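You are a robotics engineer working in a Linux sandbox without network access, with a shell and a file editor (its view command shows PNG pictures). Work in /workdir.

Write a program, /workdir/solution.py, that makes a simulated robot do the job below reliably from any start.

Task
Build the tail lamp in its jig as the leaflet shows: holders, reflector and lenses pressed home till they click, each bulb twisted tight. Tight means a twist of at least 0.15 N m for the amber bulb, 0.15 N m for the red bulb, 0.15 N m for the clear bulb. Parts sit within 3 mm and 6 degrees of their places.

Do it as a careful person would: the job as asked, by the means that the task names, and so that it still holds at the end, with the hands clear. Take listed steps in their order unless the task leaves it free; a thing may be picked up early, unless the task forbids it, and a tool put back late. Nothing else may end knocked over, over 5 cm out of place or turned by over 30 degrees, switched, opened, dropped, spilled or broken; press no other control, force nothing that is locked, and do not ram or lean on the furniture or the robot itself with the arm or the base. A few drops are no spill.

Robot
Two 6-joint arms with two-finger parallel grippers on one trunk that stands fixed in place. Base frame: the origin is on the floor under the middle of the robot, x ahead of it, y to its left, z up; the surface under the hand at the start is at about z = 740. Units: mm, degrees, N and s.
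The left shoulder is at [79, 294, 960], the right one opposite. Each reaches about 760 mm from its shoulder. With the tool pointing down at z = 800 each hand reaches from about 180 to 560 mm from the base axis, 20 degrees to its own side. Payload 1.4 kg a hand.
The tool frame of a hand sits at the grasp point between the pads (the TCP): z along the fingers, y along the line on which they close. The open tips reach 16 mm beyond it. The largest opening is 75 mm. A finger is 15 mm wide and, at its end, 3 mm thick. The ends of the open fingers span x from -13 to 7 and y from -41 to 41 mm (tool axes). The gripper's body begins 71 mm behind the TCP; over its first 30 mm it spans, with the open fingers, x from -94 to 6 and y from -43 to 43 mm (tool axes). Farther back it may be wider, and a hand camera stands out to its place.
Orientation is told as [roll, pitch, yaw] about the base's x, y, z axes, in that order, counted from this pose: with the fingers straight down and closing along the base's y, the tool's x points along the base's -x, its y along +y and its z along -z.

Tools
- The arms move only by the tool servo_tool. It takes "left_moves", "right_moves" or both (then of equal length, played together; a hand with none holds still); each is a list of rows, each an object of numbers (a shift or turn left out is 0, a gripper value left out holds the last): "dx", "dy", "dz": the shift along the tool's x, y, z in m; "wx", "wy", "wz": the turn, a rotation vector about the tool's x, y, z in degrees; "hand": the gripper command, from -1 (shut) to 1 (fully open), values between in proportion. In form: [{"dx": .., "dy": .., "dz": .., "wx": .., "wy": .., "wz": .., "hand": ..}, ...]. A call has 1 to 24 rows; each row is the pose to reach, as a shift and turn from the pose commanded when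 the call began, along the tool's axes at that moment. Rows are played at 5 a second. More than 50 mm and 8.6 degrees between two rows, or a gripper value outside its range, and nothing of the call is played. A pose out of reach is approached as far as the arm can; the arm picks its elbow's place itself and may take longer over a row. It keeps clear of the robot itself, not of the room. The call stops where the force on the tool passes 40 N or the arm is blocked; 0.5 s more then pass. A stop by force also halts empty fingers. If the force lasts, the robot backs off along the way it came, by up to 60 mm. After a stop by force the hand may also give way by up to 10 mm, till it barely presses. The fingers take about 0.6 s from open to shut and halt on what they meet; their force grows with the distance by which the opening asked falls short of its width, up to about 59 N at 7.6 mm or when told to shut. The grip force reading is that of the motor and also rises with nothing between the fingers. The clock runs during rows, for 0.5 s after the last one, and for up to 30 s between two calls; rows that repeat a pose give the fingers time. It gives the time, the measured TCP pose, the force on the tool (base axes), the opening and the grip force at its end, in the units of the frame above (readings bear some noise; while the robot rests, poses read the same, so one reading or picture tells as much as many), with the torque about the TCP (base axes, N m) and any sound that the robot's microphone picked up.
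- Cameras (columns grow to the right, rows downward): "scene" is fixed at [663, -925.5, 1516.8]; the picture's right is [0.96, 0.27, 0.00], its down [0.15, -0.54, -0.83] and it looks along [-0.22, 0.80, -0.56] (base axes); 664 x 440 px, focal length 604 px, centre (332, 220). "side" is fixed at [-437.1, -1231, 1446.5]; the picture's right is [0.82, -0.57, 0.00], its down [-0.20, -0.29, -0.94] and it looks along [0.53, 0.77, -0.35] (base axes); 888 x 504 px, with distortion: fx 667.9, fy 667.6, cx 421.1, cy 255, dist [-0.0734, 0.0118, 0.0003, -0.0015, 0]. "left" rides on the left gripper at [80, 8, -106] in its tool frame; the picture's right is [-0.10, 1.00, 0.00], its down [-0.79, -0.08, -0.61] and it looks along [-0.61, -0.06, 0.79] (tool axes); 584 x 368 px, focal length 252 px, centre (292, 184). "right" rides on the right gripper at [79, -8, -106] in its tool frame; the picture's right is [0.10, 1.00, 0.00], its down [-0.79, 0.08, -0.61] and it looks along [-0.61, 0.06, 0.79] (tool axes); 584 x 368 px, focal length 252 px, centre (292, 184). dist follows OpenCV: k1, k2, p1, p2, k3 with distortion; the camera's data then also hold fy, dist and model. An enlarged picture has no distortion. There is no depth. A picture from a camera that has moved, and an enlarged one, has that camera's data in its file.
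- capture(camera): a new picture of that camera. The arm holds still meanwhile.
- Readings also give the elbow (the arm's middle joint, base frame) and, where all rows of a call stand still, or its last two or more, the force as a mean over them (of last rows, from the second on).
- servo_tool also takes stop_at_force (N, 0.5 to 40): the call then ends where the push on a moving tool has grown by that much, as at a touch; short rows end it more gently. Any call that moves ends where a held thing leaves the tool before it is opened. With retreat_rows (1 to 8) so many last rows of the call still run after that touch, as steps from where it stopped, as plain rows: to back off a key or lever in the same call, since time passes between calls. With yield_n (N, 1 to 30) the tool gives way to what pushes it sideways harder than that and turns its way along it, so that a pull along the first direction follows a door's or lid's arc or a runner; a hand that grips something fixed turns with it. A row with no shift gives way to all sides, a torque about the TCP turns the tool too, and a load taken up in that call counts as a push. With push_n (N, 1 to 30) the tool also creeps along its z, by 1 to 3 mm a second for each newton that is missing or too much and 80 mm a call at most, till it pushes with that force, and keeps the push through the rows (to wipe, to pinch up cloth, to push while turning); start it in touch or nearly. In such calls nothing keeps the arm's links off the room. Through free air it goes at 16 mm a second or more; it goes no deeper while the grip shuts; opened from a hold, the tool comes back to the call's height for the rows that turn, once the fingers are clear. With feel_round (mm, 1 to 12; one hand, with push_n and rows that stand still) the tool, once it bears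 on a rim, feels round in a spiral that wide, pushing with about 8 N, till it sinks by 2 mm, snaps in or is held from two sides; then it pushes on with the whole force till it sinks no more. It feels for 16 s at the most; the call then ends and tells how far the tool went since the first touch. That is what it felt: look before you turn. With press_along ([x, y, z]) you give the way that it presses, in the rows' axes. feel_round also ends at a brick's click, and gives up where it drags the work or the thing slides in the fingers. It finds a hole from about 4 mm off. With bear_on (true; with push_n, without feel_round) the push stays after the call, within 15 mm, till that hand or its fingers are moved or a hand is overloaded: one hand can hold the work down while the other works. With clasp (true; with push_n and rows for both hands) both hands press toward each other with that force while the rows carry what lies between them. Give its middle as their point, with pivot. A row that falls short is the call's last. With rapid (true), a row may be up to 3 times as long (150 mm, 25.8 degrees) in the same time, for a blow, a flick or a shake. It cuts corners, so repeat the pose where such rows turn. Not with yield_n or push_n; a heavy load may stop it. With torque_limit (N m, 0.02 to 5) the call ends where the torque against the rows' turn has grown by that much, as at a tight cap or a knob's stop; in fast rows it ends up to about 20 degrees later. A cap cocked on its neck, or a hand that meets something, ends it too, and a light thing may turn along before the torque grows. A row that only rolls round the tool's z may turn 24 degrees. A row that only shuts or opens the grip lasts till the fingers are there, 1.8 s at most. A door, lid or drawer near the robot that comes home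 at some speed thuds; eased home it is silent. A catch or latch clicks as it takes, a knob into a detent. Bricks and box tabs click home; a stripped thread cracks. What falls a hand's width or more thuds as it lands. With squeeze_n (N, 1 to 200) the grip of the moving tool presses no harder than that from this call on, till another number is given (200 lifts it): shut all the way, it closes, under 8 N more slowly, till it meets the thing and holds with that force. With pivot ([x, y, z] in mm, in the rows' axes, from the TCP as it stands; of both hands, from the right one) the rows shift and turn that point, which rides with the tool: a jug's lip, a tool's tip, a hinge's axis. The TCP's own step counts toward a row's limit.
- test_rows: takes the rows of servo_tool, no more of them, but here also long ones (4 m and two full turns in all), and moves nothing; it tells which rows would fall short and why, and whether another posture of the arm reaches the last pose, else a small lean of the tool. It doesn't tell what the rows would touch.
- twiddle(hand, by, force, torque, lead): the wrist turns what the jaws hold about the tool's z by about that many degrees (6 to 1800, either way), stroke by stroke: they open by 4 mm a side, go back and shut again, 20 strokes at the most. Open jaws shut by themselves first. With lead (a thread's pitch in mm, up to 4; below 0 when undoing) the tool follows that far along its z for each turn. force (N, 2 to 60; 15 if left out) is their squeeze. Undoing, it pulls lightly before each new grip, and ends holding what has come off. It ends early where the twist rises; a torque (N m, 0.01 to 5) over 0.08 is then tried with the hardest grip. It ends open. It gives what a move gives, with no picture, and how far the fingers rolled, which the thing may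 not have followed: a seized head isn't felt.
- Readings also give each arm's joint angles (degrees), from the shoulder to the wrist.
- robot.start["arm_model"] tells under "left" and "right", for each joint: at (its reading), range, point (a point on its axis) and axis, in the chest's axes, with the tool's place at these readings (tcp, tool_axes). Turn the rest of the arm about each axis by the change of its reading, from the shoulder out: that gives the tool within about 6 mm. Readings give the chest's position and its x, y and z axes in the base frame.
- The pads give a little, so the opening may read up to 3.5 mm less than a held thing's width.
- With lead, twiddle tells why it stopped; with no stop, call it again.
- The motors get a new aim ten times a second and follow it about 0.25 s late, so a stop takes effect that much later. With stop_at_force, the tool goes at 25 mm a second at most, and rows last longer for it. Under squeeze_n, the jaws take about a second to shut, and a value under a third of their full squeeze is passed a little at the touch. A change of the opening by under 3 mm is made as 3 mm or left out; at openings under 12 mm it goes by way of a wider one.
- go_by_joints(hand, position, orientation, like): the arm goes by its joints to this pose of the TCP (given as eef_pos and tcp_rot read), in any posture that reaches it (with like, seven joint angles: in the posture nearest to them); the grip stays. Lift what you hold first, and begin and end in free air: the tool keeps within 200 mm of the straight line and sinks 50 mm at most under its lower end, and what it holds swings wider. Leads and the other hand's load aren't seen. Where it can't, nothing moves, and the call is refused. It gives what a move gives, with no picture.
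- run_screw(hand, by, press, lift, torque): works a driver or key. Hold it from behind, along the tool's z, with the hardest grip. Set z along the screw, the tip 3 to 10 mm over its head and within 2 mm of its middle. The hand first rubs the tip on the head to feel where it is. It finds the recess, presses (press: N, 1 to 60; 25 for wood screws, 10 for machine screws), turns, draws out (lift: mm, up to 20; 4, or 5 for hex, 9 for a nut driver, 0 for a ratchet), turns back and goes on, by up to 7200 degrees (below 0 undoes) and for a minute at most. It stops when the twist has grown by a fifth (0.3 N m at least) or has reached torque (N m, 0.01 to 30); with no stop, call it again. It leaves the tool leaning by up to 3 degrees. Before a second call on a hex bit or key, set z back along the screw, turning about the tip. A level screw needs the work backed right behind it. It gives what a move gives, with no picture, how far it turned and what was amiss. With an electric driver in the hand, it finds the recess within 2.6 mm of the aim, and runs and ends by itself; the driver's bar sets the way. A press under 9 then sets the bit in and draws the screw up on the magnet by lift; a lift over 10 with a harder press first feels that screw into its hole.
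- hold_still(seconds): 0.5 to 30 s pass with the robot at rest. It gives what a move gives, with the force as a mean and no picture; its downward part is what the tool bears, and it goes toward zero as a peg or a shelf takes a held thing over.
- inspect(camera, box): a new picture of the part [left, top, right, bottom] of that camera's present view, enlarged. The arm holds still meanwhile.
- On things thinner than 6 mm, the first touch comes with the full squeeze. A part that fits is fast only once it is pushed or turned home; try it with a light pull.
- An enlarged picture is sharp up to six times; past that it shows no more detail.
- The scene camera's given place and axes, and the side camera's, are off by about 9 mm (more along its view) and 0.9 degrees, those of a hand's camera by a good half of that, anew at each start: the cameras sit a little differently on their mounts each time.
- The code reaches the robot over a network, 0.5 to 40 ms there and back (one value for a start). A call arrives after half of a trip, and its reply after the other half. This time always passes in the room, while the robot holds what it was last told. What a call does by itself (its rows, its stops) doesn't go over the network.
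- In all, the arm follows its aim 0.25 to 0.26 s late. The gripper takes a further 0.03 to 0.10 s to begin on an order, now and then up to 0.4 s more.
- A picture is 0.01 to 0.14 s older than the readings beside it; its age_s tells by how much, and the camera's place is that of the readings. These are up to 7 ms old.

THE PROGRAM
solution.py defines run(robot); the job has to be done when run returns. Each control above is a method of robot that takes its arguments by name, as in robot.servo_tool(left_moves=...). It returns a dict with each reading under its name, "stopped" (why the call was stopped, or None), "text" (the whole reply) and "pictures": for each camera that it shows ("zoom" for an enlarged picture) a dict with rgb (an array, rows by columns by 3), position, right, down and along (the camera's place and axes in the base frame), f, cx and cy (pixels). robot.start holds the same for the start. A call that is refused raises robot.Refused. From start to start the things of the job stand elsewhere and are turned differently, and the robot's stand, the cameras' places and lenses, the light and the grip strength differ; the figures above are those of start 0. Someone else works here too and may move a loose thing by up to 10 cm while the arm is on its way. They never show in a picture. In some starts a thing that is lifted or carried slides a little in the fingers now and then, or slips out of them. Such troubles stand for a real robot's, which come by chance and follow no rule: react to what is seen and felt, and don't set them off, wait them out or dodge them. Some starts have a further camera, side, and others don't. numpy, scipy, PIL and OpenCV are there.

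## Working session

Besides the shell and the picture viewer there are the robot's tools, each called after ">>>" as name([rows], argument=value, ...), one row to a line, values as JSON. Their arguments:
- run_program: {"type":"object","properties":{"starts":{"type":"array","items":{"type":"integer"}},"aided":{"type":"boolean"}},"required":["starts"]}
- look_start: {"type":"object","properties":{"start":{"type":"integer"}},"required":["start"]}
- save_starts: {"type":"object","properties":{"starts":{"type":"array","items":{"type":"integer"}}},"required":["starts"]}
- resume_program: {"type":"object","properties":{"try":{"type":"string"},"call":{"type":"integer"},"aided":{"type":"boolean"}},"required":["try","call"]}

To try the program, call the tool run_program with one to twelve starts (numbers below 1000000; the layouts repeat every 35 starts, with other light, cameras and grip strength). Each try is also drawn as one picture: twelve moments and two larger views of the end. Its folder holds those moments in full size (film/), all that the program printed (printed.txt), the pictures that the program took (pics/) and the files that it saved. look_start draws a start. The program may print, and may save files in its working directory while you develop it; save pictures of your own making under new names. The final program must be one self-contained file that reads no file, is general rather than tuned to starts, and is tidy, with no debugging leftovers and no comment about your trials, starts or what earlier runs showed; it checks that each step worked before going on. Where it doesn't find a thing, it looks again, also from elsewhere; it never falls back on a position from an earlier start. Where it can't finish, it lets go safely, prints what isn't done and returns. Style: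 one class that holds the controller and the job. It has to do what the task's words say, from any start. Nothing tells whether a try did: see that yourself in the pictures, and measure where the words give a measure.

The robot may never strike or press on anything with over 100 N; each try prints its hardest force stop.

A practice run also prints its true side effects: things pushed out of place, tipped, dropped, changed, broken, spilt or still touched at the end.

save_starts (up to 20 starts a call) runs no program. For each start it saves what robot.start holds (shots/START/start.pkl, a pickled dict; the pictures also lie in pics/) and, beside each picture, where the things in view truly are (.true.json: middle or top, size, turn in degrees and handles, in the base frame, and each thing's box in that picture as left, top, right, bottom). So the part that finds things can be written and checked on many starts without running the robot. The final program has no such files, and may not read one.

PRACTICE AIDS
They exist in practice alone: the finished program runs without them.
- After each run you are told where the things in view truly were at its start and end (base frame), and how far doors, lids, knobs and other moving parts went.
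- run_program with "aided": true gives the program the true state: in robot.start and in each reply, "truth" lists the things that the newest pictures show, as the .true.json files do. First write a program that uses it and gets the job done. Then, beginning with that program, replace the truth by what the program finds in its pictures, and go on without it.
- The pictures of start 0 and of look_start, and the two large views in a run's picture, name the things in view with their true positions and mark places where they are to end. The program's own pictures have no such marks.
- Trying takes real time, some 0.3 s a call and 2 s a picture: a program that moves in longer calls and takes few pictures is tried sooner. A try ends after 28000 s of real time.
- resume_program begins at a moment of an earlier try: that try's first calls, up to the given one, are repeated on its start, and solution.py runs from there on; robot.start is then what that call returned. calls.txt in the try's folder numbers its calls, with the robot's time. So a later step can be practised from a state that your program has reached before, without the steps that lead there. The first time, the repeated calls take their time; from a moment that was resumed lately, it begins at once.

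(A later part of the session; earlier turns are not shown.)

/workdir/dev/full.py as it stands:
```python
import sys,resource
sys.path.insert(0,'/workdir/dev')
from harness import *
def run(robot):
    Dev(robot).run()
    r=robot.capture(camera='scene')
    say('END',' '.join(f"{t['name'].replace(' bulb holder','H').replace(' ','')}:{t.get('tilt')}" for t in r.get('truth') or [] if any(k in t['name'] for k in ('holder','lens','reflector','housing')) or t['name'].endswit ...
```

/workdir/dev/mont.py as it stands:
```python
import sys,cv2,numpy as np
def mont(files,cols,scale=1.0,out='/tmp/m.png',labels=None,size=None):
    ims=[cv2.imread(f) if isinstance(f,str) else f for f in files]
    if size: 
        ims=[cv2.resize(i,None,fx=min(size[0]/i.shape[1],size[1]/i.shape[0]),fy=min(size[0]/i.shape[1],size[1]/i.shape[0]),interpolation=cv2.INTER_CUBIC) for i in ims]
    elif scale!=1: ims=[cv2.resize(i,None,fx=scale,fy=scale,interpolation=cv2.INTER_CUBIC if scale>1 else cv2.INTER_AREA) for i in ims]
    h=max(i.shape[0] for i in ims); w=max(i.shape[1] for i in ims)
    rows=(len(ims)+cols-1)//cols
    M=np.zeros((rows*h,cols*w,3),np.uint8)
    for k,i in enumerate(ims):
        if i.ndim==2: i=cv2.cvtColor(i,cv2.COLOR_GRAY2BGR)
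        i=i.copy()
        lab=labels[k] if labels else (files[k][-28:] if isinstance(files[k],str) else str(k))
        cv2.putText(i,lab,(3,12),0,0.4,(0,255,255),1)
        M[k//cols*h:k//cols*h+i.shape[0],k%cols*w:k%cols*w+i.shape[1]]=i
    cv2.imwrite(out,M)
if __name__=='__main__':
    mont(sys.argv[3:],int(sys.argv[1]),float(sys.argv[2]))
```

>>> run_program(starts=[1014,1015,1016,1017,1018,1019], aided=false)

```text
start 1014: the program ran to its end; ended at 663 s after 488 calls; force stops 0; side effects: none; picture: runs/070_start1014/film.png
truly, at the start (base frame, mm): tail lamp housing middle [271.0, 105.0, 752.0], turned 83.0 degrees; green bulb holder middle [567.0, -267.0, 765.0], turned 0.0 degrees; blue bulb holder middle [381.0, -41.0, 755.0], turned -154.0 degrees; yellow bulb holder middle [325.0, -161.0, 755.0], turned -112.0 degrees; amber bulb middle [445.0, -166.0, 751.0], turned -148.0 degrees; red bulb middle [587.0, -4.0, 751.0], turned 114.0 degrees; clear bulb middle [535.0, -133.0, 751.0], turned -67.0 degrees; red reflector middle [296.0, -86.0, 747.0], turned -161.0 degrees; amber lens middle [623.0, 348.0, 768.0], turned -127.0 degrees; red lens middle [531.0, 303.0, 768.0], turned -167.0 degrees; clear lens middle [403.0, 275.0, 768.0], turned -65.0 degrees; orange lead middle [277.0, -505.0, 743.0]; white lead middle [365.0, -505.0, 743.0]; orange plug middle [298.0, -603.0, 747.0], turned 180.0 degrees; orange plug middle [256.0, -603.0, 747.0], turned -180.0 degrees; white plug middle [344.0, -603.0, 747.0], turned -180.0 degrees
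truly, at the end (base frame, mm): tail lamp housing middle [450.0, 50.0, 760.0], turned -90.0 degrees; green bulb holder middle [450.0, 136.0, 769.0], turned 15.0 degrees; blue bulb holder middle [450.0, 74.0, 769.0], turned -138.0 degrees; yellow bulb holder middle [449.0, 11.0, 770.0], turned 102.0 degrees; amber bulb middle [449.0, 135.0, 792.0], turned -18.0 degrees; red bulb middle [449.0, 73.0, 793.0], turned 77.0 degrees; clear bulb middle [449.0, 10.0, 793.0], turned 82.0 degrees; red reflector middle [450.0, -44.0, 773.0], turned -90.0 degrees; amber lens middle [450.0, 136.0, 795.0], turned -179.0 degrees; red lens middle [450.0, 74.0, 795.0], turned 0.0 degrees; clear lens middle [450.0, 12.0, 795.0], turned -179.0 degrees; orange lead middle [277.0, -505.0, 743.0]; white lead middle [365.0, -505.0, 743.0]; bulb board middle [480.0, -267.0, 751.0], turned -87.0 degrees; green lead middle [453.0, -505.0, 743.0]; orange plug middle [256.0, -603.0, 747.0], turned -180.0 degrees
The tail lamp is built.

start 1015: the program ran to its end; ended at 699 s after 527 calls; force stops 0; side effects: none; picture: runs/070_start1015/film.png
truly, at the start (base frame, mm): tail lamp housing middle [278.0, 122.0, 752.0], turned 90.0 degrees; green bulb holder middle [217.0, 132.0, 755.0], turned 96.0 degrees; blue bulb holder middle [359.0, 9.0, 756.0], turned 94.0 degrees; yellow bulb holder middle [436.0, 128.0, 763.0], turned -170.0 degrees; amber bulb middle [259.0, -201.0, 751.0], turned 123.0 degrees; red bulb middle [419.0, 75.0, 759.0], turned 36.0 degrees; clear bulb middle [482.0, -177.0, 761.0], turned -83.0 degrees; red reflector middle [598.0, -161.0, 747.0], turned -116.0 degrees; amber lens middle [361.0, 349.0, 768.0], turned -20.0 degrees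; red lens middle [552.0, 135.0, 768.0], turned 80.0 degrees; clear lens middle [543.0, 332.0, 768.0], turned -153.0 degrees; bulb board middle [405.0, -224.0, 751.0], turned -89.0 degrees; orange lead middle [277.0, -455.0, 743.0]; white lead middle [365.0, -455.0, 743.0]; tail lamp leaflet middle [730.0, 116.0, 873.0], turned -97.0 degrees; green lead middle [453.0, -455.0, 743.0]
truly, at the end (base frame, mm): tail lamp housing middle [450.0, 101.0, 760.0], turned -90.0 degrees; green bulb holder middle [450.0, 186.0, 769.0], turned -20.0 degrees; blue bulb holder middle [450.0, 125.0, 769.0], turned -161.0 degrees; yellow bulb holder middle [450.0, 63.0, 769.0], turned -64.0 degrees; amber bulb middle [450.0, 186.0, 793.0], turned 156.0 degrees; red bulb middle [450.0, 125.0, 792.0], turned 141.0 degrees; clear bulb middle [450.0, 63.0, 792.0], turned 79.0 degrees; red reflector middle [450.0, 7.0, 773.0], turned -90.0 degrees; amber lens middle [450.0, 187.0, 795.0], turned -90.0 degrees; red lens middle [450.0, 125.0, 795.0], turned 0.0 degrees; clear lens middle [450.0, 63.0, 795.0], turned 90.0 degrees; orange lead middle [277.0, -455.0, 743.0]; white lead middle [365.0, -455.0, 743.0]; bulb board middle [405.0, -224.0, 751.0], turned -89.0 degrees; orange plug middle [256.0, -553.0, 747.0], turned -180.0 degrees; orange plug middle [298.0, -553.0, 747.0], turned 180.0 degrees
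The tail lamp is built.

start 1016: the program ran to its end; ended at 742 s after 576 calls; force stops 0; side effects: none; picture: runs/070_start1016/film.png
truly, at the start (base frame, mm): tail lamp housing middle [373.0, 141.0, 752.0], turned 81.0 degrees; green bulb holder middle [454.0, 161.0, 763.0], turned 179.0 degrees; blue bulb holder middle [292.0, -100.0, 755.0], turned 160.0 degrees; yellow bulb holder middle [648.0, -55.0, 755.0], turned 31.0 degrees; amber bulb middle [397.0, -42.0, 751.0], turned -63.0 degrees; red bulb middle [287.0, -131.0, 751.0], turned 66.0 degrees; clear bulb middle [425.0, -306.0, 751.0], turned -60.0 degrees; red reflector middle [632.0, -127.0, 747.0], turned -31.0 degrees; amber lens middle [430.0, 318.0, 768.0], turned -122.0 degrees; red lens middle [586.0, 309.0, 768.0], turned -130.0 degrees; clear lens middle [325.0, 354.0, 768.0], turned 108.0 degrees; bulb board middle [449.0, -175.0, 751.0], turned -90.0 degrees; orange lead middle [327.0, -455.0, 743.0]; white lead middle [416.0, -455.0, 743.0]
truly, at the end (base frame, mm): tail lamp housing middle [500.0, 100.0, 760.0], turned -90.0 degrees; green bulb holder middle [500.0, 185.0, 769.0], turned -171.0 degrees; blue bulb holder middle [500.0, 123.0, 769.0], turned 19.0 degrees; yellow bulb holder middle [500.0, 61.0, 769.0], turned -24.0 degrees; amber bulb middle [500.0, 185.0, 792.0], turned 106.0 degrees; red bulb middle [500.0, 123.0, 792.0], turned 98.0 degrees; clear bulb middle [500.0, 61.0, 792.0], turned -178.0 degrees; red reflector middle [500.0, 6.0, 773.0], turned -90.0 degrees; amber lens middle [500.0, 186.0, 795.0], turned 180.0 degrees; red lens middle [500.0, 124.0, 795.0], turned -179.0 degrees; clear lens middle [500.0, 62.0, 795.0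], turned 1.0 degrees; orange lead middle [327.0, -455.0, 743.0]; white lead middle [416.0, -455.0, 743.0]; orange plug middle [306.0, -553.0, 747.0], turned -180.0 degrees; orange plug middle [348.0, -553.0, 747.0], turned -180.0 degrees; bulb board middle [449.0, -175.0, 751.0], turned -90.0 degrees
The tail lamp is built.

start 1017: the program ran to its end; ended at 723 s after 543 calls; force stops 0; side effects: none; picture: runs/070_start1017/film.png
truly, at the start (base frame, mm): tail lamp housing middle [282.0, 54.0, 752.0], turned 77.0 degrees; green bulb holder middle [327.0, -329.0, 765.0], turned -34.0 degrees; blue bulb holder middle [548.0, -127.0, 755.0], turned -16.0 degrees; yellow bulb holder middle [395.0, -89.0, 763.0], turned -98.0 degrees; amber bulb middle [543.0, -209.0, 751.0], turned -165.0 degrees; red bulb middle [553.0, -24.0, 751.0], turned -26.0 degrees; clear bulb middle [270.0, -160.0, 751.0], turned -63.0 degrees; red reflector middle [256.0, -266.0, 747.0], turned 133.0 degrees; amber lens middle [427.0, 314.0, 768.0], turned 69.0 degrees; red lens middle [514.0, 220.0, 768.0], turned 116.0 degrees; clear lens middle [358.0, 229.0, 768.0], turned -171.0 degrees; orange lead middle [277.0, -555.0, 743.0]; white lead middle [365.0, -555.0, 743.0]; bulb board middle [416.0, -322.0, 751.0], turned -91.0 degrees; orange plug middle [256.0, -653.0, 747.0], turned -180.0 degrees; orange plug middle [298.0, -653.0, 747.0], turned 180.0 degrees
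truly, at the end (base frame, mm): tail lamp housing middle [450.0, -1.0, 760.0], turned -90.0 degrees; green bulb holder middle [450.0, 85.0, 769.0], turned -34.0 degrees; blue bulb holder middle [450.0, 23.0, 769.0], turned -82.0 degrees; yellow bulb holder middle [450.0, -39.0, 769.0], turned 48.0 degrees; amber bulb middle [450.0, 85.0, 793.0], turned 136.0 degrees; red bulb middle [450.0, 23.0, 792.0], turned 118.0 degrees; clear bulb middle [450.0, -39.0, 792.0], turned 114.0 degrees; red reflector middle [450.0, -95.0, 773.0], turned -90.0 degrees; amber lens middle [450.0, 85.0, 795.0], turned 0.0 degrees; red lens middle [450.0, 23.0, 795.0], turned 90.0 degrees; clear lens middle [450.0, -39.0, 795.0], turned 90.0 degrees; bulb board middle [416.0, -322.0, 751.0], turned -91.0 degrees; orange lead middle [277.0, -555.0, 743.0]; white lead middle [365.0, -555.0, 743.0]; green lead middle [453.0, -555.0, 743.0]; orange plug middle [256.0, -653.0, 747.0], turned -180.0 degrees
The tail lamp is built.

start 1018: the program ran to its end; ended at 732 s after 515 calls; force stops 1, the hardest at 40 N; side effects: none; picture: runs/070_start1018/film.png
truly, at the start (base frame, mm): tail lamp housing middle [339.0, 69.0, 752.0], turned 99.0 degrees; green bulb holder middle [273.0, -183.0, 755.0], turned 47.0 degrees; blue bulb holder middle [486.0, -95.0, 763.0], turned -174.0 degrees; yellow bulb holder middle [307.0, -372.0, 755.0], turned -9.0 degrees; amber bulb middle [619.0, -267.0, 751.0], turned -56.0 degrees; red bulb middle [631.0, -166.0, 751.0], turned 61.0 degrees; clear bulb middle [472.0, -195.0, 751.0], turned -104.0 degrees; red reflector middle [343.0, -143.0, 747.0], turned -104.0 degrees; amber lens middle [606.0, 172.0, 768.0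], turned 12.0 degrees; red lens middle [702.0, 230.0, 768.0], turned 128.0 degrees; clear lens middle [412.0, 293.0, 768.0], turned 43.0 degrees; orange lead middle [327.0, -555.0, 743.0]; white lead middle [415.0, -555.0, 743.0]; orange plug middle [306.0, -653.0, 747.0], turned -180.0 degrees; orange plug middle [348.0, -653.0, 747.0], turned 180.0 degrees; bulb board middle [447.0, -313.0, 751.0], turned -78.0 degrees
truly, at the end (base frame, mm): tail lamp housing middle [500.0, 0.0, 760.0], turned -90.0 degrees; green bulb holder middle [500.0, 86.0, 769.0], turned 64.0 degrees; blue bulb holder middle [500.0, 24.0, 769.0], turned -42.0 degrees; yellow bulb holder middle [500.0, -38.0, 769.0], turned -128.0 degrees; amber bulb middle [500.0, 86.0, 792.0], turned 67.0 degrees; red bulb middle [500.0, 24.0, 792.0], turned 45.0 degrees; clear bulb middle [500.0, -38.0, 792.0], turned 42.0 degrees; red reflector middle [500.0, -94.0, 773.0], turned -90.0 degrees; amber lens middle [500.0, 86.0, 795.0], turned 0.0 degrees; red lens middle [500.0, 24.0, 795.0], turned -2.0 degrees; clear lens middle [500.0, -38.0, 795.0], turned 0.0 degrees; bulb board middle [447.0, -313.0, 751.0], turned -78.0 degrees; orange lead middle [327.0, -555.0, 743.0]; white lead middle [415.0, -555.0, 743.0]; orange plug middle [306.0, -653.0, 747.0], turned -180.0 degrees; green lead middle [503.0, -555.0, 743.0]
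The tail lamp is built.

start 1019: the program ran to its end; ended at 721 s after 534 calls; force stops 0; side effects: none; picture: runs/070_start1019/film.png
truly, at the start (base frame, mm): tail lamp housing middle [365.0, 0.0, 752.0], turned -96.0 degrees; green bulb holder middle [611.0, -220.0, 755.0], turned -156.0 degrees; blue bulb holder middle [383.0, -366.0, 765.0], turned -93.0 degrees; yellow bulb holder middle [590.0, -350.0, 756.0], turned 171.0 degrees; amber bulb middle [501.0, -24.0, 759.0], turned -162.0 degrees; red bulb middle [447.0, -248.0, 751.0], turned -161.0 degrees; clear bulb middle [379.0, -461.0, 751.0], turned -66.0 degrees; red reflector middle [385.0, -220.0, 747.0], turned -135.0 degrees; amber lens middle [617.0, -87.0, 768.0], turned -34.0 degrees; red lens middle [605.0, 171.0, 768.0], turned 108.0 degrees; clear lens middle [615.0, 78.0, 768.0], turned -88.0 degrees; bulb board middle [465.0, -341.0, 751.0], turned -84.0 degrees; orange lead middle [327.0, -605.0, 743.0]; white lead middle [415.0, -605.0, 743.0]; green lead middle [503.0, -605.0, 743.0]; purple lead middle [591.0, -605.0, 743.0]
truly, at the end (base frame, mm): tail lamp housing middle [500.0, -50.0, 760.0], turned -90.0 degrees; green bulb holder middle [500.0, 36.0, 769.0], turned -148.0 degrees; blue bulb holder middle [500.0, -26.0, 769.0], turned -93.0 degrees; yellow bulb holder middle [500.0, -89.0, 769.0], turned -82.0 degrees; amber bulb middle [500.0, 36.0, 792.0], turned 6.0 degrees; red bulb middle [500.0, -26.0, 792.0], turned 131.0 degrees; clear bulb middle [500.0, -89.0, 792.0], turned 171.0 degrees; red reflector middle [500.0, -144.0, 773.0], turned 90.0 degrees; amber lens middle [500.0, 36.0, 795.0], turned -90.0 degrees; red lens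 middle [500.0, -26.0, 795.0], turned 0.0 degrees; clear lens middle [500.0, -88.0, 795.0], turned 180.0 degrees; bulb board middle [465.0, -341.0, 751.0], turned -84.0 degrees; orange lead middle [327.0, -605.0, 743.0]; white lead middle [415.0, -605.0, 743.0]; green lead middle [503.0, -605.0, 743.0]
The tail lamp is built.
```

View /workdir/runs/069_start1013/film.png

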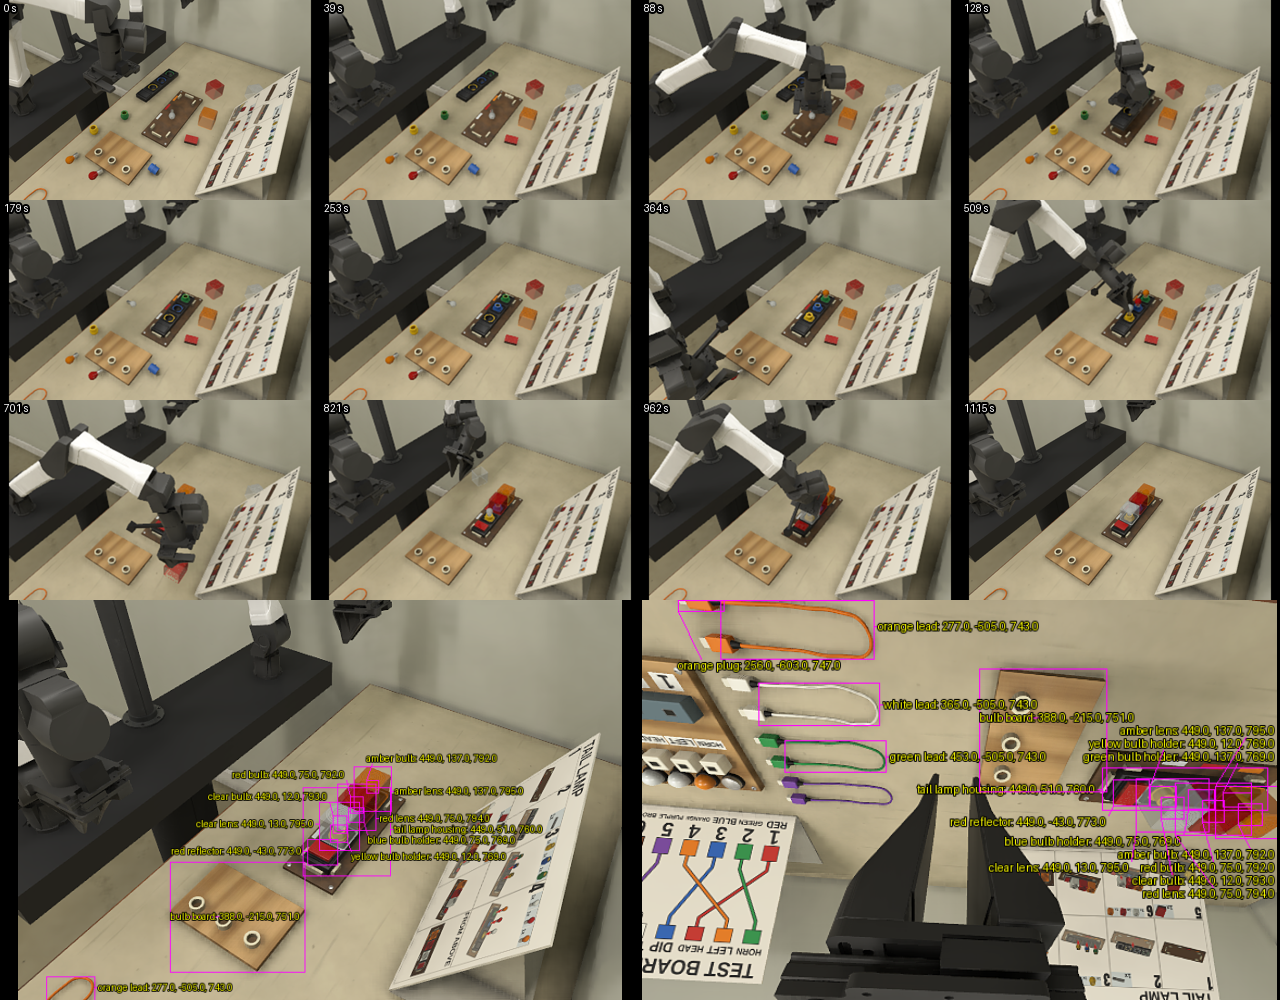

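```bash
cd /workdir; cp solution.py dev/fallback_070.py; ls runs/069_start1013 | head; ls runs/069_start1013/pics | wc -l; head -c 1500 runs/069_start1013/calls.txt; echo; sed -n 600,606p runs/069_start1013/calls.txt | cut -c1-300; for d in runs/069_* runs/070_*; do echo $d $(grep -c -i "thud" $d/calls.txt) $(grep -c -i "snap\|click" $d/calls.txt) $(grep -c -i "left the\|slipped\|leaves" $d/calls.txt); done
```

```text
calls.txt
film
film.png
pics
printed.txt
solution.py
334
1 0.7 s test_rows
2 2.5 s servo_tool
3 2.5 s test_rows
4 4.4 s servo_tool
5 4.4 s capture
6 4.4 s test_rows
7 6.8 s servo_tool
8 6.8 s capture
9 6.8 s test_rows
10 9.3 s servo_tool
11 9.3 s capture
12 9.4 s test_rows
13 11.1 s servo_tool
14 11.1 s capture
15 13.2 s test_rows
16 14.7 s servo_tool
17 14.7 s capture
18 15.4 s test_rows
19 17.8 s servo_tool
20 17.8 s capture
21 18.7 s test_rows
22 21.2 s servo_tool
23 21.2 s capture
24 22.3 s test_rows
25 25.0 s servo_tool
26 25.0 s capture
27 25.8 s test_rows
28 29.1 s servo_tool
29 29.1 s capture
30 29.8 s test_rows
31 33.5 s servo_tool
32 33.5 s capture
33 36.4 s test_rows
34 39.5 s servo_tool
35 39.5 s test_rows
36 40.8 s servo_tool
37 40.8 s capture
38 40.9 s test_rows
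39 43.2 s servo_tool
40 43.2 s capture
41 43.3 s test_rows
42 45.8 s servo_tool
43 45.8 s capture
44 45.8 s test_rows
45 47.5 s servo_tool
46 47.6 s capture
47 49.3 s test_rows
48 51.0 s servo_tool
49 51.0 s capture
50 51.7 s test_rows
51 55.0 s servo_tool
52 55.0 s capture
53 56.0 s test_rows
54 58.9 s servo_tool
55 58.9 s capture
56 59.8 s test_rows
57 62.0 s servo_tool
58 62.0 s capture
59 62.4 s test_rows
60 65.7 s servo_tool
61 65.7 s capture
62 66.5 s test_rows
63 68.7 s servo_tool
64 68.7 s capture
65 81.0 s test_rows
66 82.9 s servo_tool
67 82.9 s inspect
68 84.5 s test_rows
69 88.5 s servo_tool
70 88.5 s inspect
71 90.6 s servo_tool
72 92.7 s servo_tool
73 93.7 s servo_tool
74 94.8 s servo_tool
75 95.7 s servo_tool
76 96.6 s servo_tool
77 97.7 s servo
600 791.2 s test_rows
601 796.4 s servo_tool
602 796.4 s inspect
603 797.2 s test_rows
604 802.5 s servo_tool
605 803.4 s servo_tool
606 803.5 s inspect
runs/069_start1008 0 0 0
runs/069_start1009 0 0 0
runs/069_start1010 0 0 0
runs/069_start1011 0 0 0
runs/069_start1012 0 0 0
runs/069_start1013 0 0 0
runs/070_start1014 0 0 0
runs/070_start1015 0 0 0
runs/070_start1016 0 0 0
runs/070_start1017 0 0 0
runs/070_start1018 0 0 0
runs/070_start1019 0 0 0
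```

```bash
cd /workdir; ls runs/069_start1013/pics | grep png | tail -62 | tr '\n' ' '; echo; awk '$1>=600 && ($4=="inspect"||$4=="capture"){printf "%s:%s:%s ",$1,$2,substr($4,1,1)}' runs/069_start1013/calls.txt; cat dev/pc.py
```

```text
575_zoom.png 576_zoom.png 577_right.png 580_zoom.png 581_zoom.png 582_right.png 585_zoom.png 588_zoom.png 596_zoom.png 607_zoom.png 608_zoom.png 609_left.png 612_zoom.png 613_zoom.png 614_left.png 619_zoom.png 624_zoom.png 633_left.png 636_left.png 641_left.png 652_zoom.png 656_zoom.png 659_zoom.png 671_zoom.png 672_right.png 675_zoom.png 676_zoom.png 677_right.png 680_zoom.png 681_zoom.png 682_right.png 685_zoom.png 686_zoom.png 689_zoom.png 697_zoom.png 706_zoom.png 709_zoom.png 718_zoom.png 720_zoom.png 724_zoom.png 733_zoom.png 734_zoom.png 735_right.png 738_zoom.png 741_zoom.png 750_right.png 755_right.png 757_zoom.png 760_right.png 766_right.png 775_right.png 784_right.png 794_right.png 803_right.png 814_right.png 823_right.png 828_right.png 837_zoom.png 842_left.png 855_left.png 871_right.png 880_right.png 
602:796.4:i 606:803.5:i 609:807.5:i 620:829.9:i 621:830.2:c 624:833.3:i 625:833.9:i 626:834.0:c 629:837.6:i 630:837.9:i 631:838.0:c 634:841.1:i 635:841.4:i 638:845.2:i 646:861.5:i 654:873.8:i 657:879.0:i 666:899.9:i 668:901.6:i 672:910.3:i 680:922.6:i 681:922.8:i 682:923.0:c 685:926.0:i 688:930.6:i 697:945.0:c 702:951.0:c 704:952.7:i 707:958.1:c 712:963.1:c 721:974.0:c 730:984.9:c 740:996.9:c 749:1007.7:c 759:1019.8:c 768:1030.5:c 773:1035.6:c 782:1045.1:i 787:1052.0:c 800:1066.0:c 815:1085.4:c 824:1098.0:c import sys,glob,os,re
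sys.path.insert(0,'/workdir/dev')
from mont import mont
def pics(run):
    d=glob.glob(f'/workdir/runs/{run}*')[0]
    calls=[int(l.split()[0]) for l in open(d+'/calls.txt') if re.search('inspect|capture',l) and l.split()[0].isdigit()]
    files=sorted((f for f in glob.glob(d+'/pics/*.png') if not os.path.basename(f).startswith('000')),key=lambda f:int(os.path.basename(f).split('_')[0]))
    return calls,files
if __name__=='__main__':
    c,f=pics(sys.argv[1]); print(len(c),len(f),c[:8],[os.path.basename(x) for x in f[:8]],c[-3:],[os.path.basename(x) for x in f[-3:]])
    m=dict(zip(c[-len(f):],f)); ns=[int(a) for a in sys.argv[4:]]
    mont([m[n] for n in ns],int(sys.argv[2]),float(sys.argv[3]),labels=[str(n) for n in ns])
```

```bash
cd /workdir; python3 dev/pc.py 069_start1013 5 0.5 602 606 609 620 621 625 630 634 635 638 646 654 657 666 668 672 680 682 685 688 697 702 704 707 712 721 730 740 749 759 768 773 782 787 800 815 824
```

```text
163 163 [5, 8, 11, 14, 17, 20, 23, 26] ['005_left.png', '009_left.png', '012_left.png', '015_left.png', '019_left.png', '022_left.png', '026_left.png', '030_left.png'] [800, 815, 824] ['855_left.png', '871_right.png', '880_right.png']
```

View /tmp/m.png

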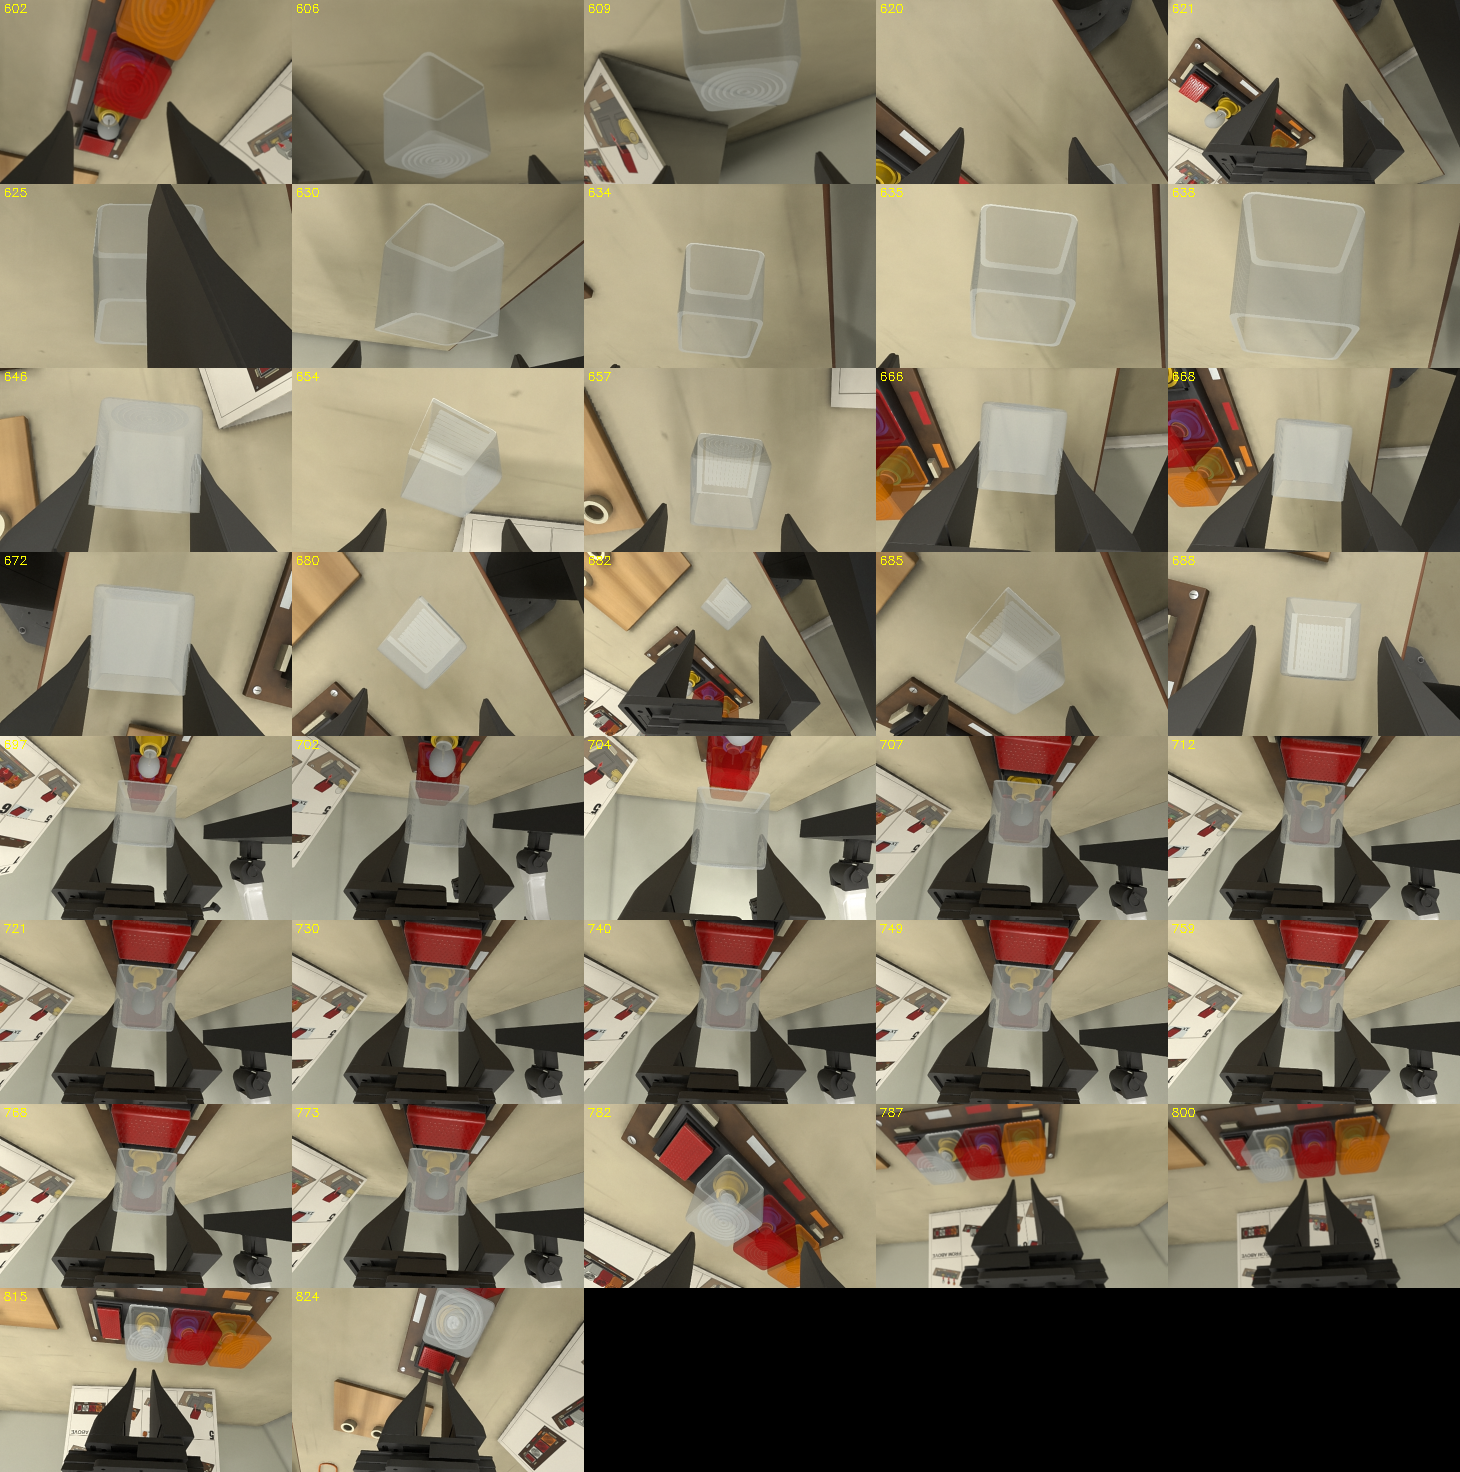

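```bash
cd /workdir; cat dev/sm.sh; sed -n 1,200p dev/harness.py | cut -c1-200 | head -120; cp dev/full.py solution.py
```

```text
#!/bin/bash
# trouble summary of runs
for d in /workdir/runs/$1*; do echo "== $(basename $d) $(tail -n1 $d/printed.txt | cut -c1-80)"; python3 - $d <<'PY'
import sys,re
L=open(sys.argv[1]+'/log.txt').read().splitlines(); n=0; out=[]
for l in L:
    if l.startswith(' lineup'): n+=1
    if l.startswith('= insert'):
        if n>2: out.append(f"{l[2:].split(' ->')[0]} x{n}")
        n=0
    m=re.search(r'cost([\d.]+)',l)
    if l.startswith('= ') and re.search('-> False',l) and 'left_standing' not in l or 'SLID' in l or 'lineup None' in l or 'sight_seated' in l and 'None' in l: out.append(re.sub(r' t\d+$','',l.strip('= ')).replace(' -> False','!').replace(' -> None','!'))
    elif l.startswith(' plan') and float(m[1])>25: out.append(' '.join(l.split()[:6]))
    elif "pop" in l: out.append("POP "+l.split()[0])
    elif l.startswith("= feel_in") or l.startswith("= push_home"): out.append(l[2:].split(" t")[0].replace(" ->",""))
    elif 'thud' in l: out.append('THUD '+l.split()[0])
    elif re.search('passed 40|blocked|left the tool|slip',l): out.append('STOP '+l.split()[0])
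    elif 'Traceback' in l or 'Error' in l: out.append(l[:100])
o=[]
for x in out:
    if not o or o[-1]!=x: o.append(x)
print('; '.join(o[:28]),'...' if len(o)>28 else '')
PY
done
from devtools import *
import os,traceback
LOG=open('log.txt','a',buffering=1)
def say(*a,show=False):
    print(*a,file=LOG)
    if show: print(*a)
class Dev(TailLampJob):
    truth={}; npic=0; ncall=0; JITTER=0
    def call(s,name,**kw):
        r=super().call(name,**kw); s.ncall+=1
        for t in r.get('truth') or []: s.truth[t['name']]=t
        if name=='test_rows' and 'short' in r['text']: say('  test',r['text'][:120])
        if 'clock' in r and name not in('capture','inspect'):
            h='left' if 'left_moves' in kw or kw.get('hand')=='left' else 'right'
            o=' '.join(f'{k[:4]}{v}' for k,v in kw.items() if not k.endswith('_moves')); n=len(kw.get(h+'_moves',[]))
            extra=[l.replace('the force on the tool changed by as much as was asked; the commanded pose now lies on the row\'s line, as far','FORCE..')[:150] for l in r['text'].splitlines() if not l.s
            extra=[l.split('..')[0] for l in extra]
            say(f"  #{s.ncall} t{r['clock']:.0f} {h[0]}{name if name!='servo_tool' else n} {o} at{s.tool(h)[:3,3]} F{np.array(r[h+'_wrist_force'])} M{r[h+'_moment'][2]} w{r[h+'_width']} g{r[h+'_grip_f
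        return r
    def refit(s,view,thing,T,cov,starts=3):
        f=super().refit(view,thing,T,cov,starts)
        if starts==1: return f
        tr=s.truth.get(NAMES.get(thing.name,thing.name))
        say(f' refit {thing.name}',None if not f else f"q{f.quality:.2f} found{f.found:.2f} col{f.colour:.2f} n{f.count} d{(apply(f.T,thing.middle)-apply(T,thing.middle))} rot{between(T,f.T)[3:]}",f'#
        if f:
            view.items=getattr(view,'items',[])+[(Record(edges=f.points),f.T,f.hits)]; os.makedirs('ov',exist_ok=True); cv2.imwrite(f'ov/{s.ncall:03d}.png',dots(view,view.items))
        return f
    def snap(s,view,kind):
        os.makedirs('cases',exist_ok=True)
        d={k:getattr(s,k) for k in 'joint_offset arm_offset mount tint shoulder chest wanted truth ncall'.split()}
        d['view']={k:getattr(view,k) for k in 'hand f centre size width joints'.split()}; d['png']=cv2.imencode('.png',view.rgb)[1]
        d['things']={n:{k:getattr(t,k) for k in ('T','home','grip','anchor','width') if hasattr(t,k)} for n,t in s.things.items()}
        d['held']={h:t and t.name for h,t in s.held.items()}; d['lean']=s.held[view.hand].grasp.lean
        pickle.dump(d,open(f'cases/{s.ncall:04d}{kind}.pkl','wb'))
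    def check_grip(s,view):
        s.snap(view,'g'); t=s.held[view.hand]; a=t.anchor; f=super().check_grip(view)
        if t.anchor is not a: say(f' SLID {t.name} {between(inv(a),inv(t.anchor))} #{s.ncall}')
        return f
    def line_up(s,thing,hand):
        g=super().line_up(thing,hand); tr=s.truth.get(NAMES.get(thing.name,thing.name)); hs=s.truth.get('tail lamp housing')
        if g is None: say(' lineup None'); return g
        if s.JITTER and FITS[thing.kind].press:
            if not hasattr(thing,'jit'): a=np.random.uniform(0,6.28); thing.jit=s.JITTER*np.array([np.cos(a),np.sin(a),0]); say(' JITTER',thing.jit)
            g=shift(*thing.jit)@g
        est=apply(s.aim(hand)*0+s.tool(hand)@thing.grip,thing.middle)-apply(g@thing.grip,thing.middle); msg=''
        if tr and hs and thing is not s.housing:
            frame=pose(np.array(hs['centre'])-(0,0,12),s.jig.T[:3,:3]); true=np.array(tr['centre'])-apply(frame@inv(s.housing.T)@s.seat(thing),thing.middle); msg=f"err{est-true} ttilt{tr['tilt']}"
        say(f" lineup {thing.name} est{est} tilt{angle_between((s.tool(hand)@thing.grip)[:3,2],(0,0,1)):.0f} {msg} #{s.ncall}"); return g
    def accept(s,thing,fit,least):
        ok=TailLampJob.accept(thing,fit,least); t=s.truth.get(NAMES.get(thing.name,thing.name))
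        say(f' accept {thing.name} {ok}',None if not fit else f"q{fit.quality:.2f} at{apply(fit.T,thing.middle)} tilt{angle_between(fit.T[:3,2],(0,0,1)):.0f}", '' if not(t and fit) else f"err{apply(fi
        return ok
    def sign_of_lie(s,view,lens,T):
        r=super().sign_of_lie(view,lens,T); d=s.__dict__.setdefault('_sg',{}).setdefault(round(view.f),{}); k=tuple(T[:3,2].round().astype(int).tolist()); d[k]=max(d.get(k,0),round(float(r),1)); retur
    def which_way_up(s,lens,view,fit):
        s._sg={}; q=fit.quality; f=super().which_way_up(lens,view,fit); say(f' wayup q{q:.2f} ->',f and f'q{f.quality:.2f} z{f.T[:3,2]}',{k:sorted(d.values())[:-3:-1] for k,d in s._sg.items()}); retur
    def lower(s,hand,goal,force=10):
        r=super().lower(hand,goal,force); say(f' lower left{r:.1f} {s.held[hand] and s.held[hand].name}'); return r
    def attempt(s,action,*a):
        def g(*a):
            try: return action(*a)
            except Exception: say(traceback.format_exc(),show=True); raise
        g.__name__=action.__name__
        return super().attempt(g,*a)
    def plan(s,thing):
        m=super().plan(thing); say(f" plan {thing.name} {m.hand} lean{m.grasp.lean} cost{m.cost:.1f} final={m.final} skew{getattr(m,'skew',0):.0f} to{m.release[:3,3]}"); return m
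    def save(s,name='state.pkl'):
        pickle.dump({k:v for k,v in s.__dict__.items() if k not in('robot','reading')}|{'start':s.robot.start},open(name,'wb'))
    def restore(s,path):
        d=pickle.load(open(path,'rb')); st=d.pop('start'); fresh=s.things; s.__dict__.update(d); s.reading=s.robot.start
        for n,t in s.things.items():
            t.tries=t.moves=t.missed=0; t.errand=None
            if not hasattr(t,'snapped'): t.snapped=t.home and t.kind in ('holder','lens','reflector')
            t.rests=fresh[n].all_rests if t.rests is t.all_rests else fresh[n].rests
            for k in ('all_rests','grasps')+(() if n=='housing' else ('shape','corners')):
                if hasattr(fresh[n],k): setattr(t,k,getattr(fresh[n],k))
        s.housing=s.things['housing']
        for t in s.things.values():
            if t.home and t.T is not None and t is not s.housing: s.housing.shape=join(s.housing.shape,moved(t.shape,inv(s.housing.T)@t.T)); t.T=None
        real=s.robot
        class R:
            start=st
            def __getattr__(_,n): return getattr(real,n)
        s.robot=R()
    def install(s,thing):
        os.makedirs('st',exist_ok=True); s.save(f'st/{s.ncall}.pkl'); return super().install(thing)
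def traced(name):
    f=getattr(Dev,name)
    def g(s,*a,**k):
        lab=next((x.name for x in a if hasattr(x,'name')),''); r=f(s,*a,**k)
        v=r if isinstance(r,(bool,np.bool_,type(None))) else between(r.off@s.seat(a[1]),r.T) if name=='sight_seated' else (r.hand,r.grasp.lean,r.stroke,round(r.cost,1)) if name=='overhead' else 'ok'
        say(f'= {name} {lab} -> {v} #{s.ncall} t{s.reading["clock"]:.0f}'); return r
    setattr(Dev,name,g)
for n in 'survey pick set_down insert sight_seated check_housing reseat left_standing tighten install clear_jig locate search overhead push_home secure caught draw_near'.split(): traced(n)
def dots(view,items):
    im=view.rgb[...,::-1].copy()
    for sh,T,hits in items:
        for p,h in zip(pixels(view,T,sh.edges).round().astype(int),hits):
            if 0<=p[1]<im.shape[0] and 0<=p[0]<im.shape[1]: im[p[1],p[0]]=(0,255,0) if h else (255,0,255)
    return im
def resumed(robot,path):
    d=pickle.load(open(path,'rb')); j=Dev(Fake(d['start'])); j.robot=robot; j.restore(path); return j
```

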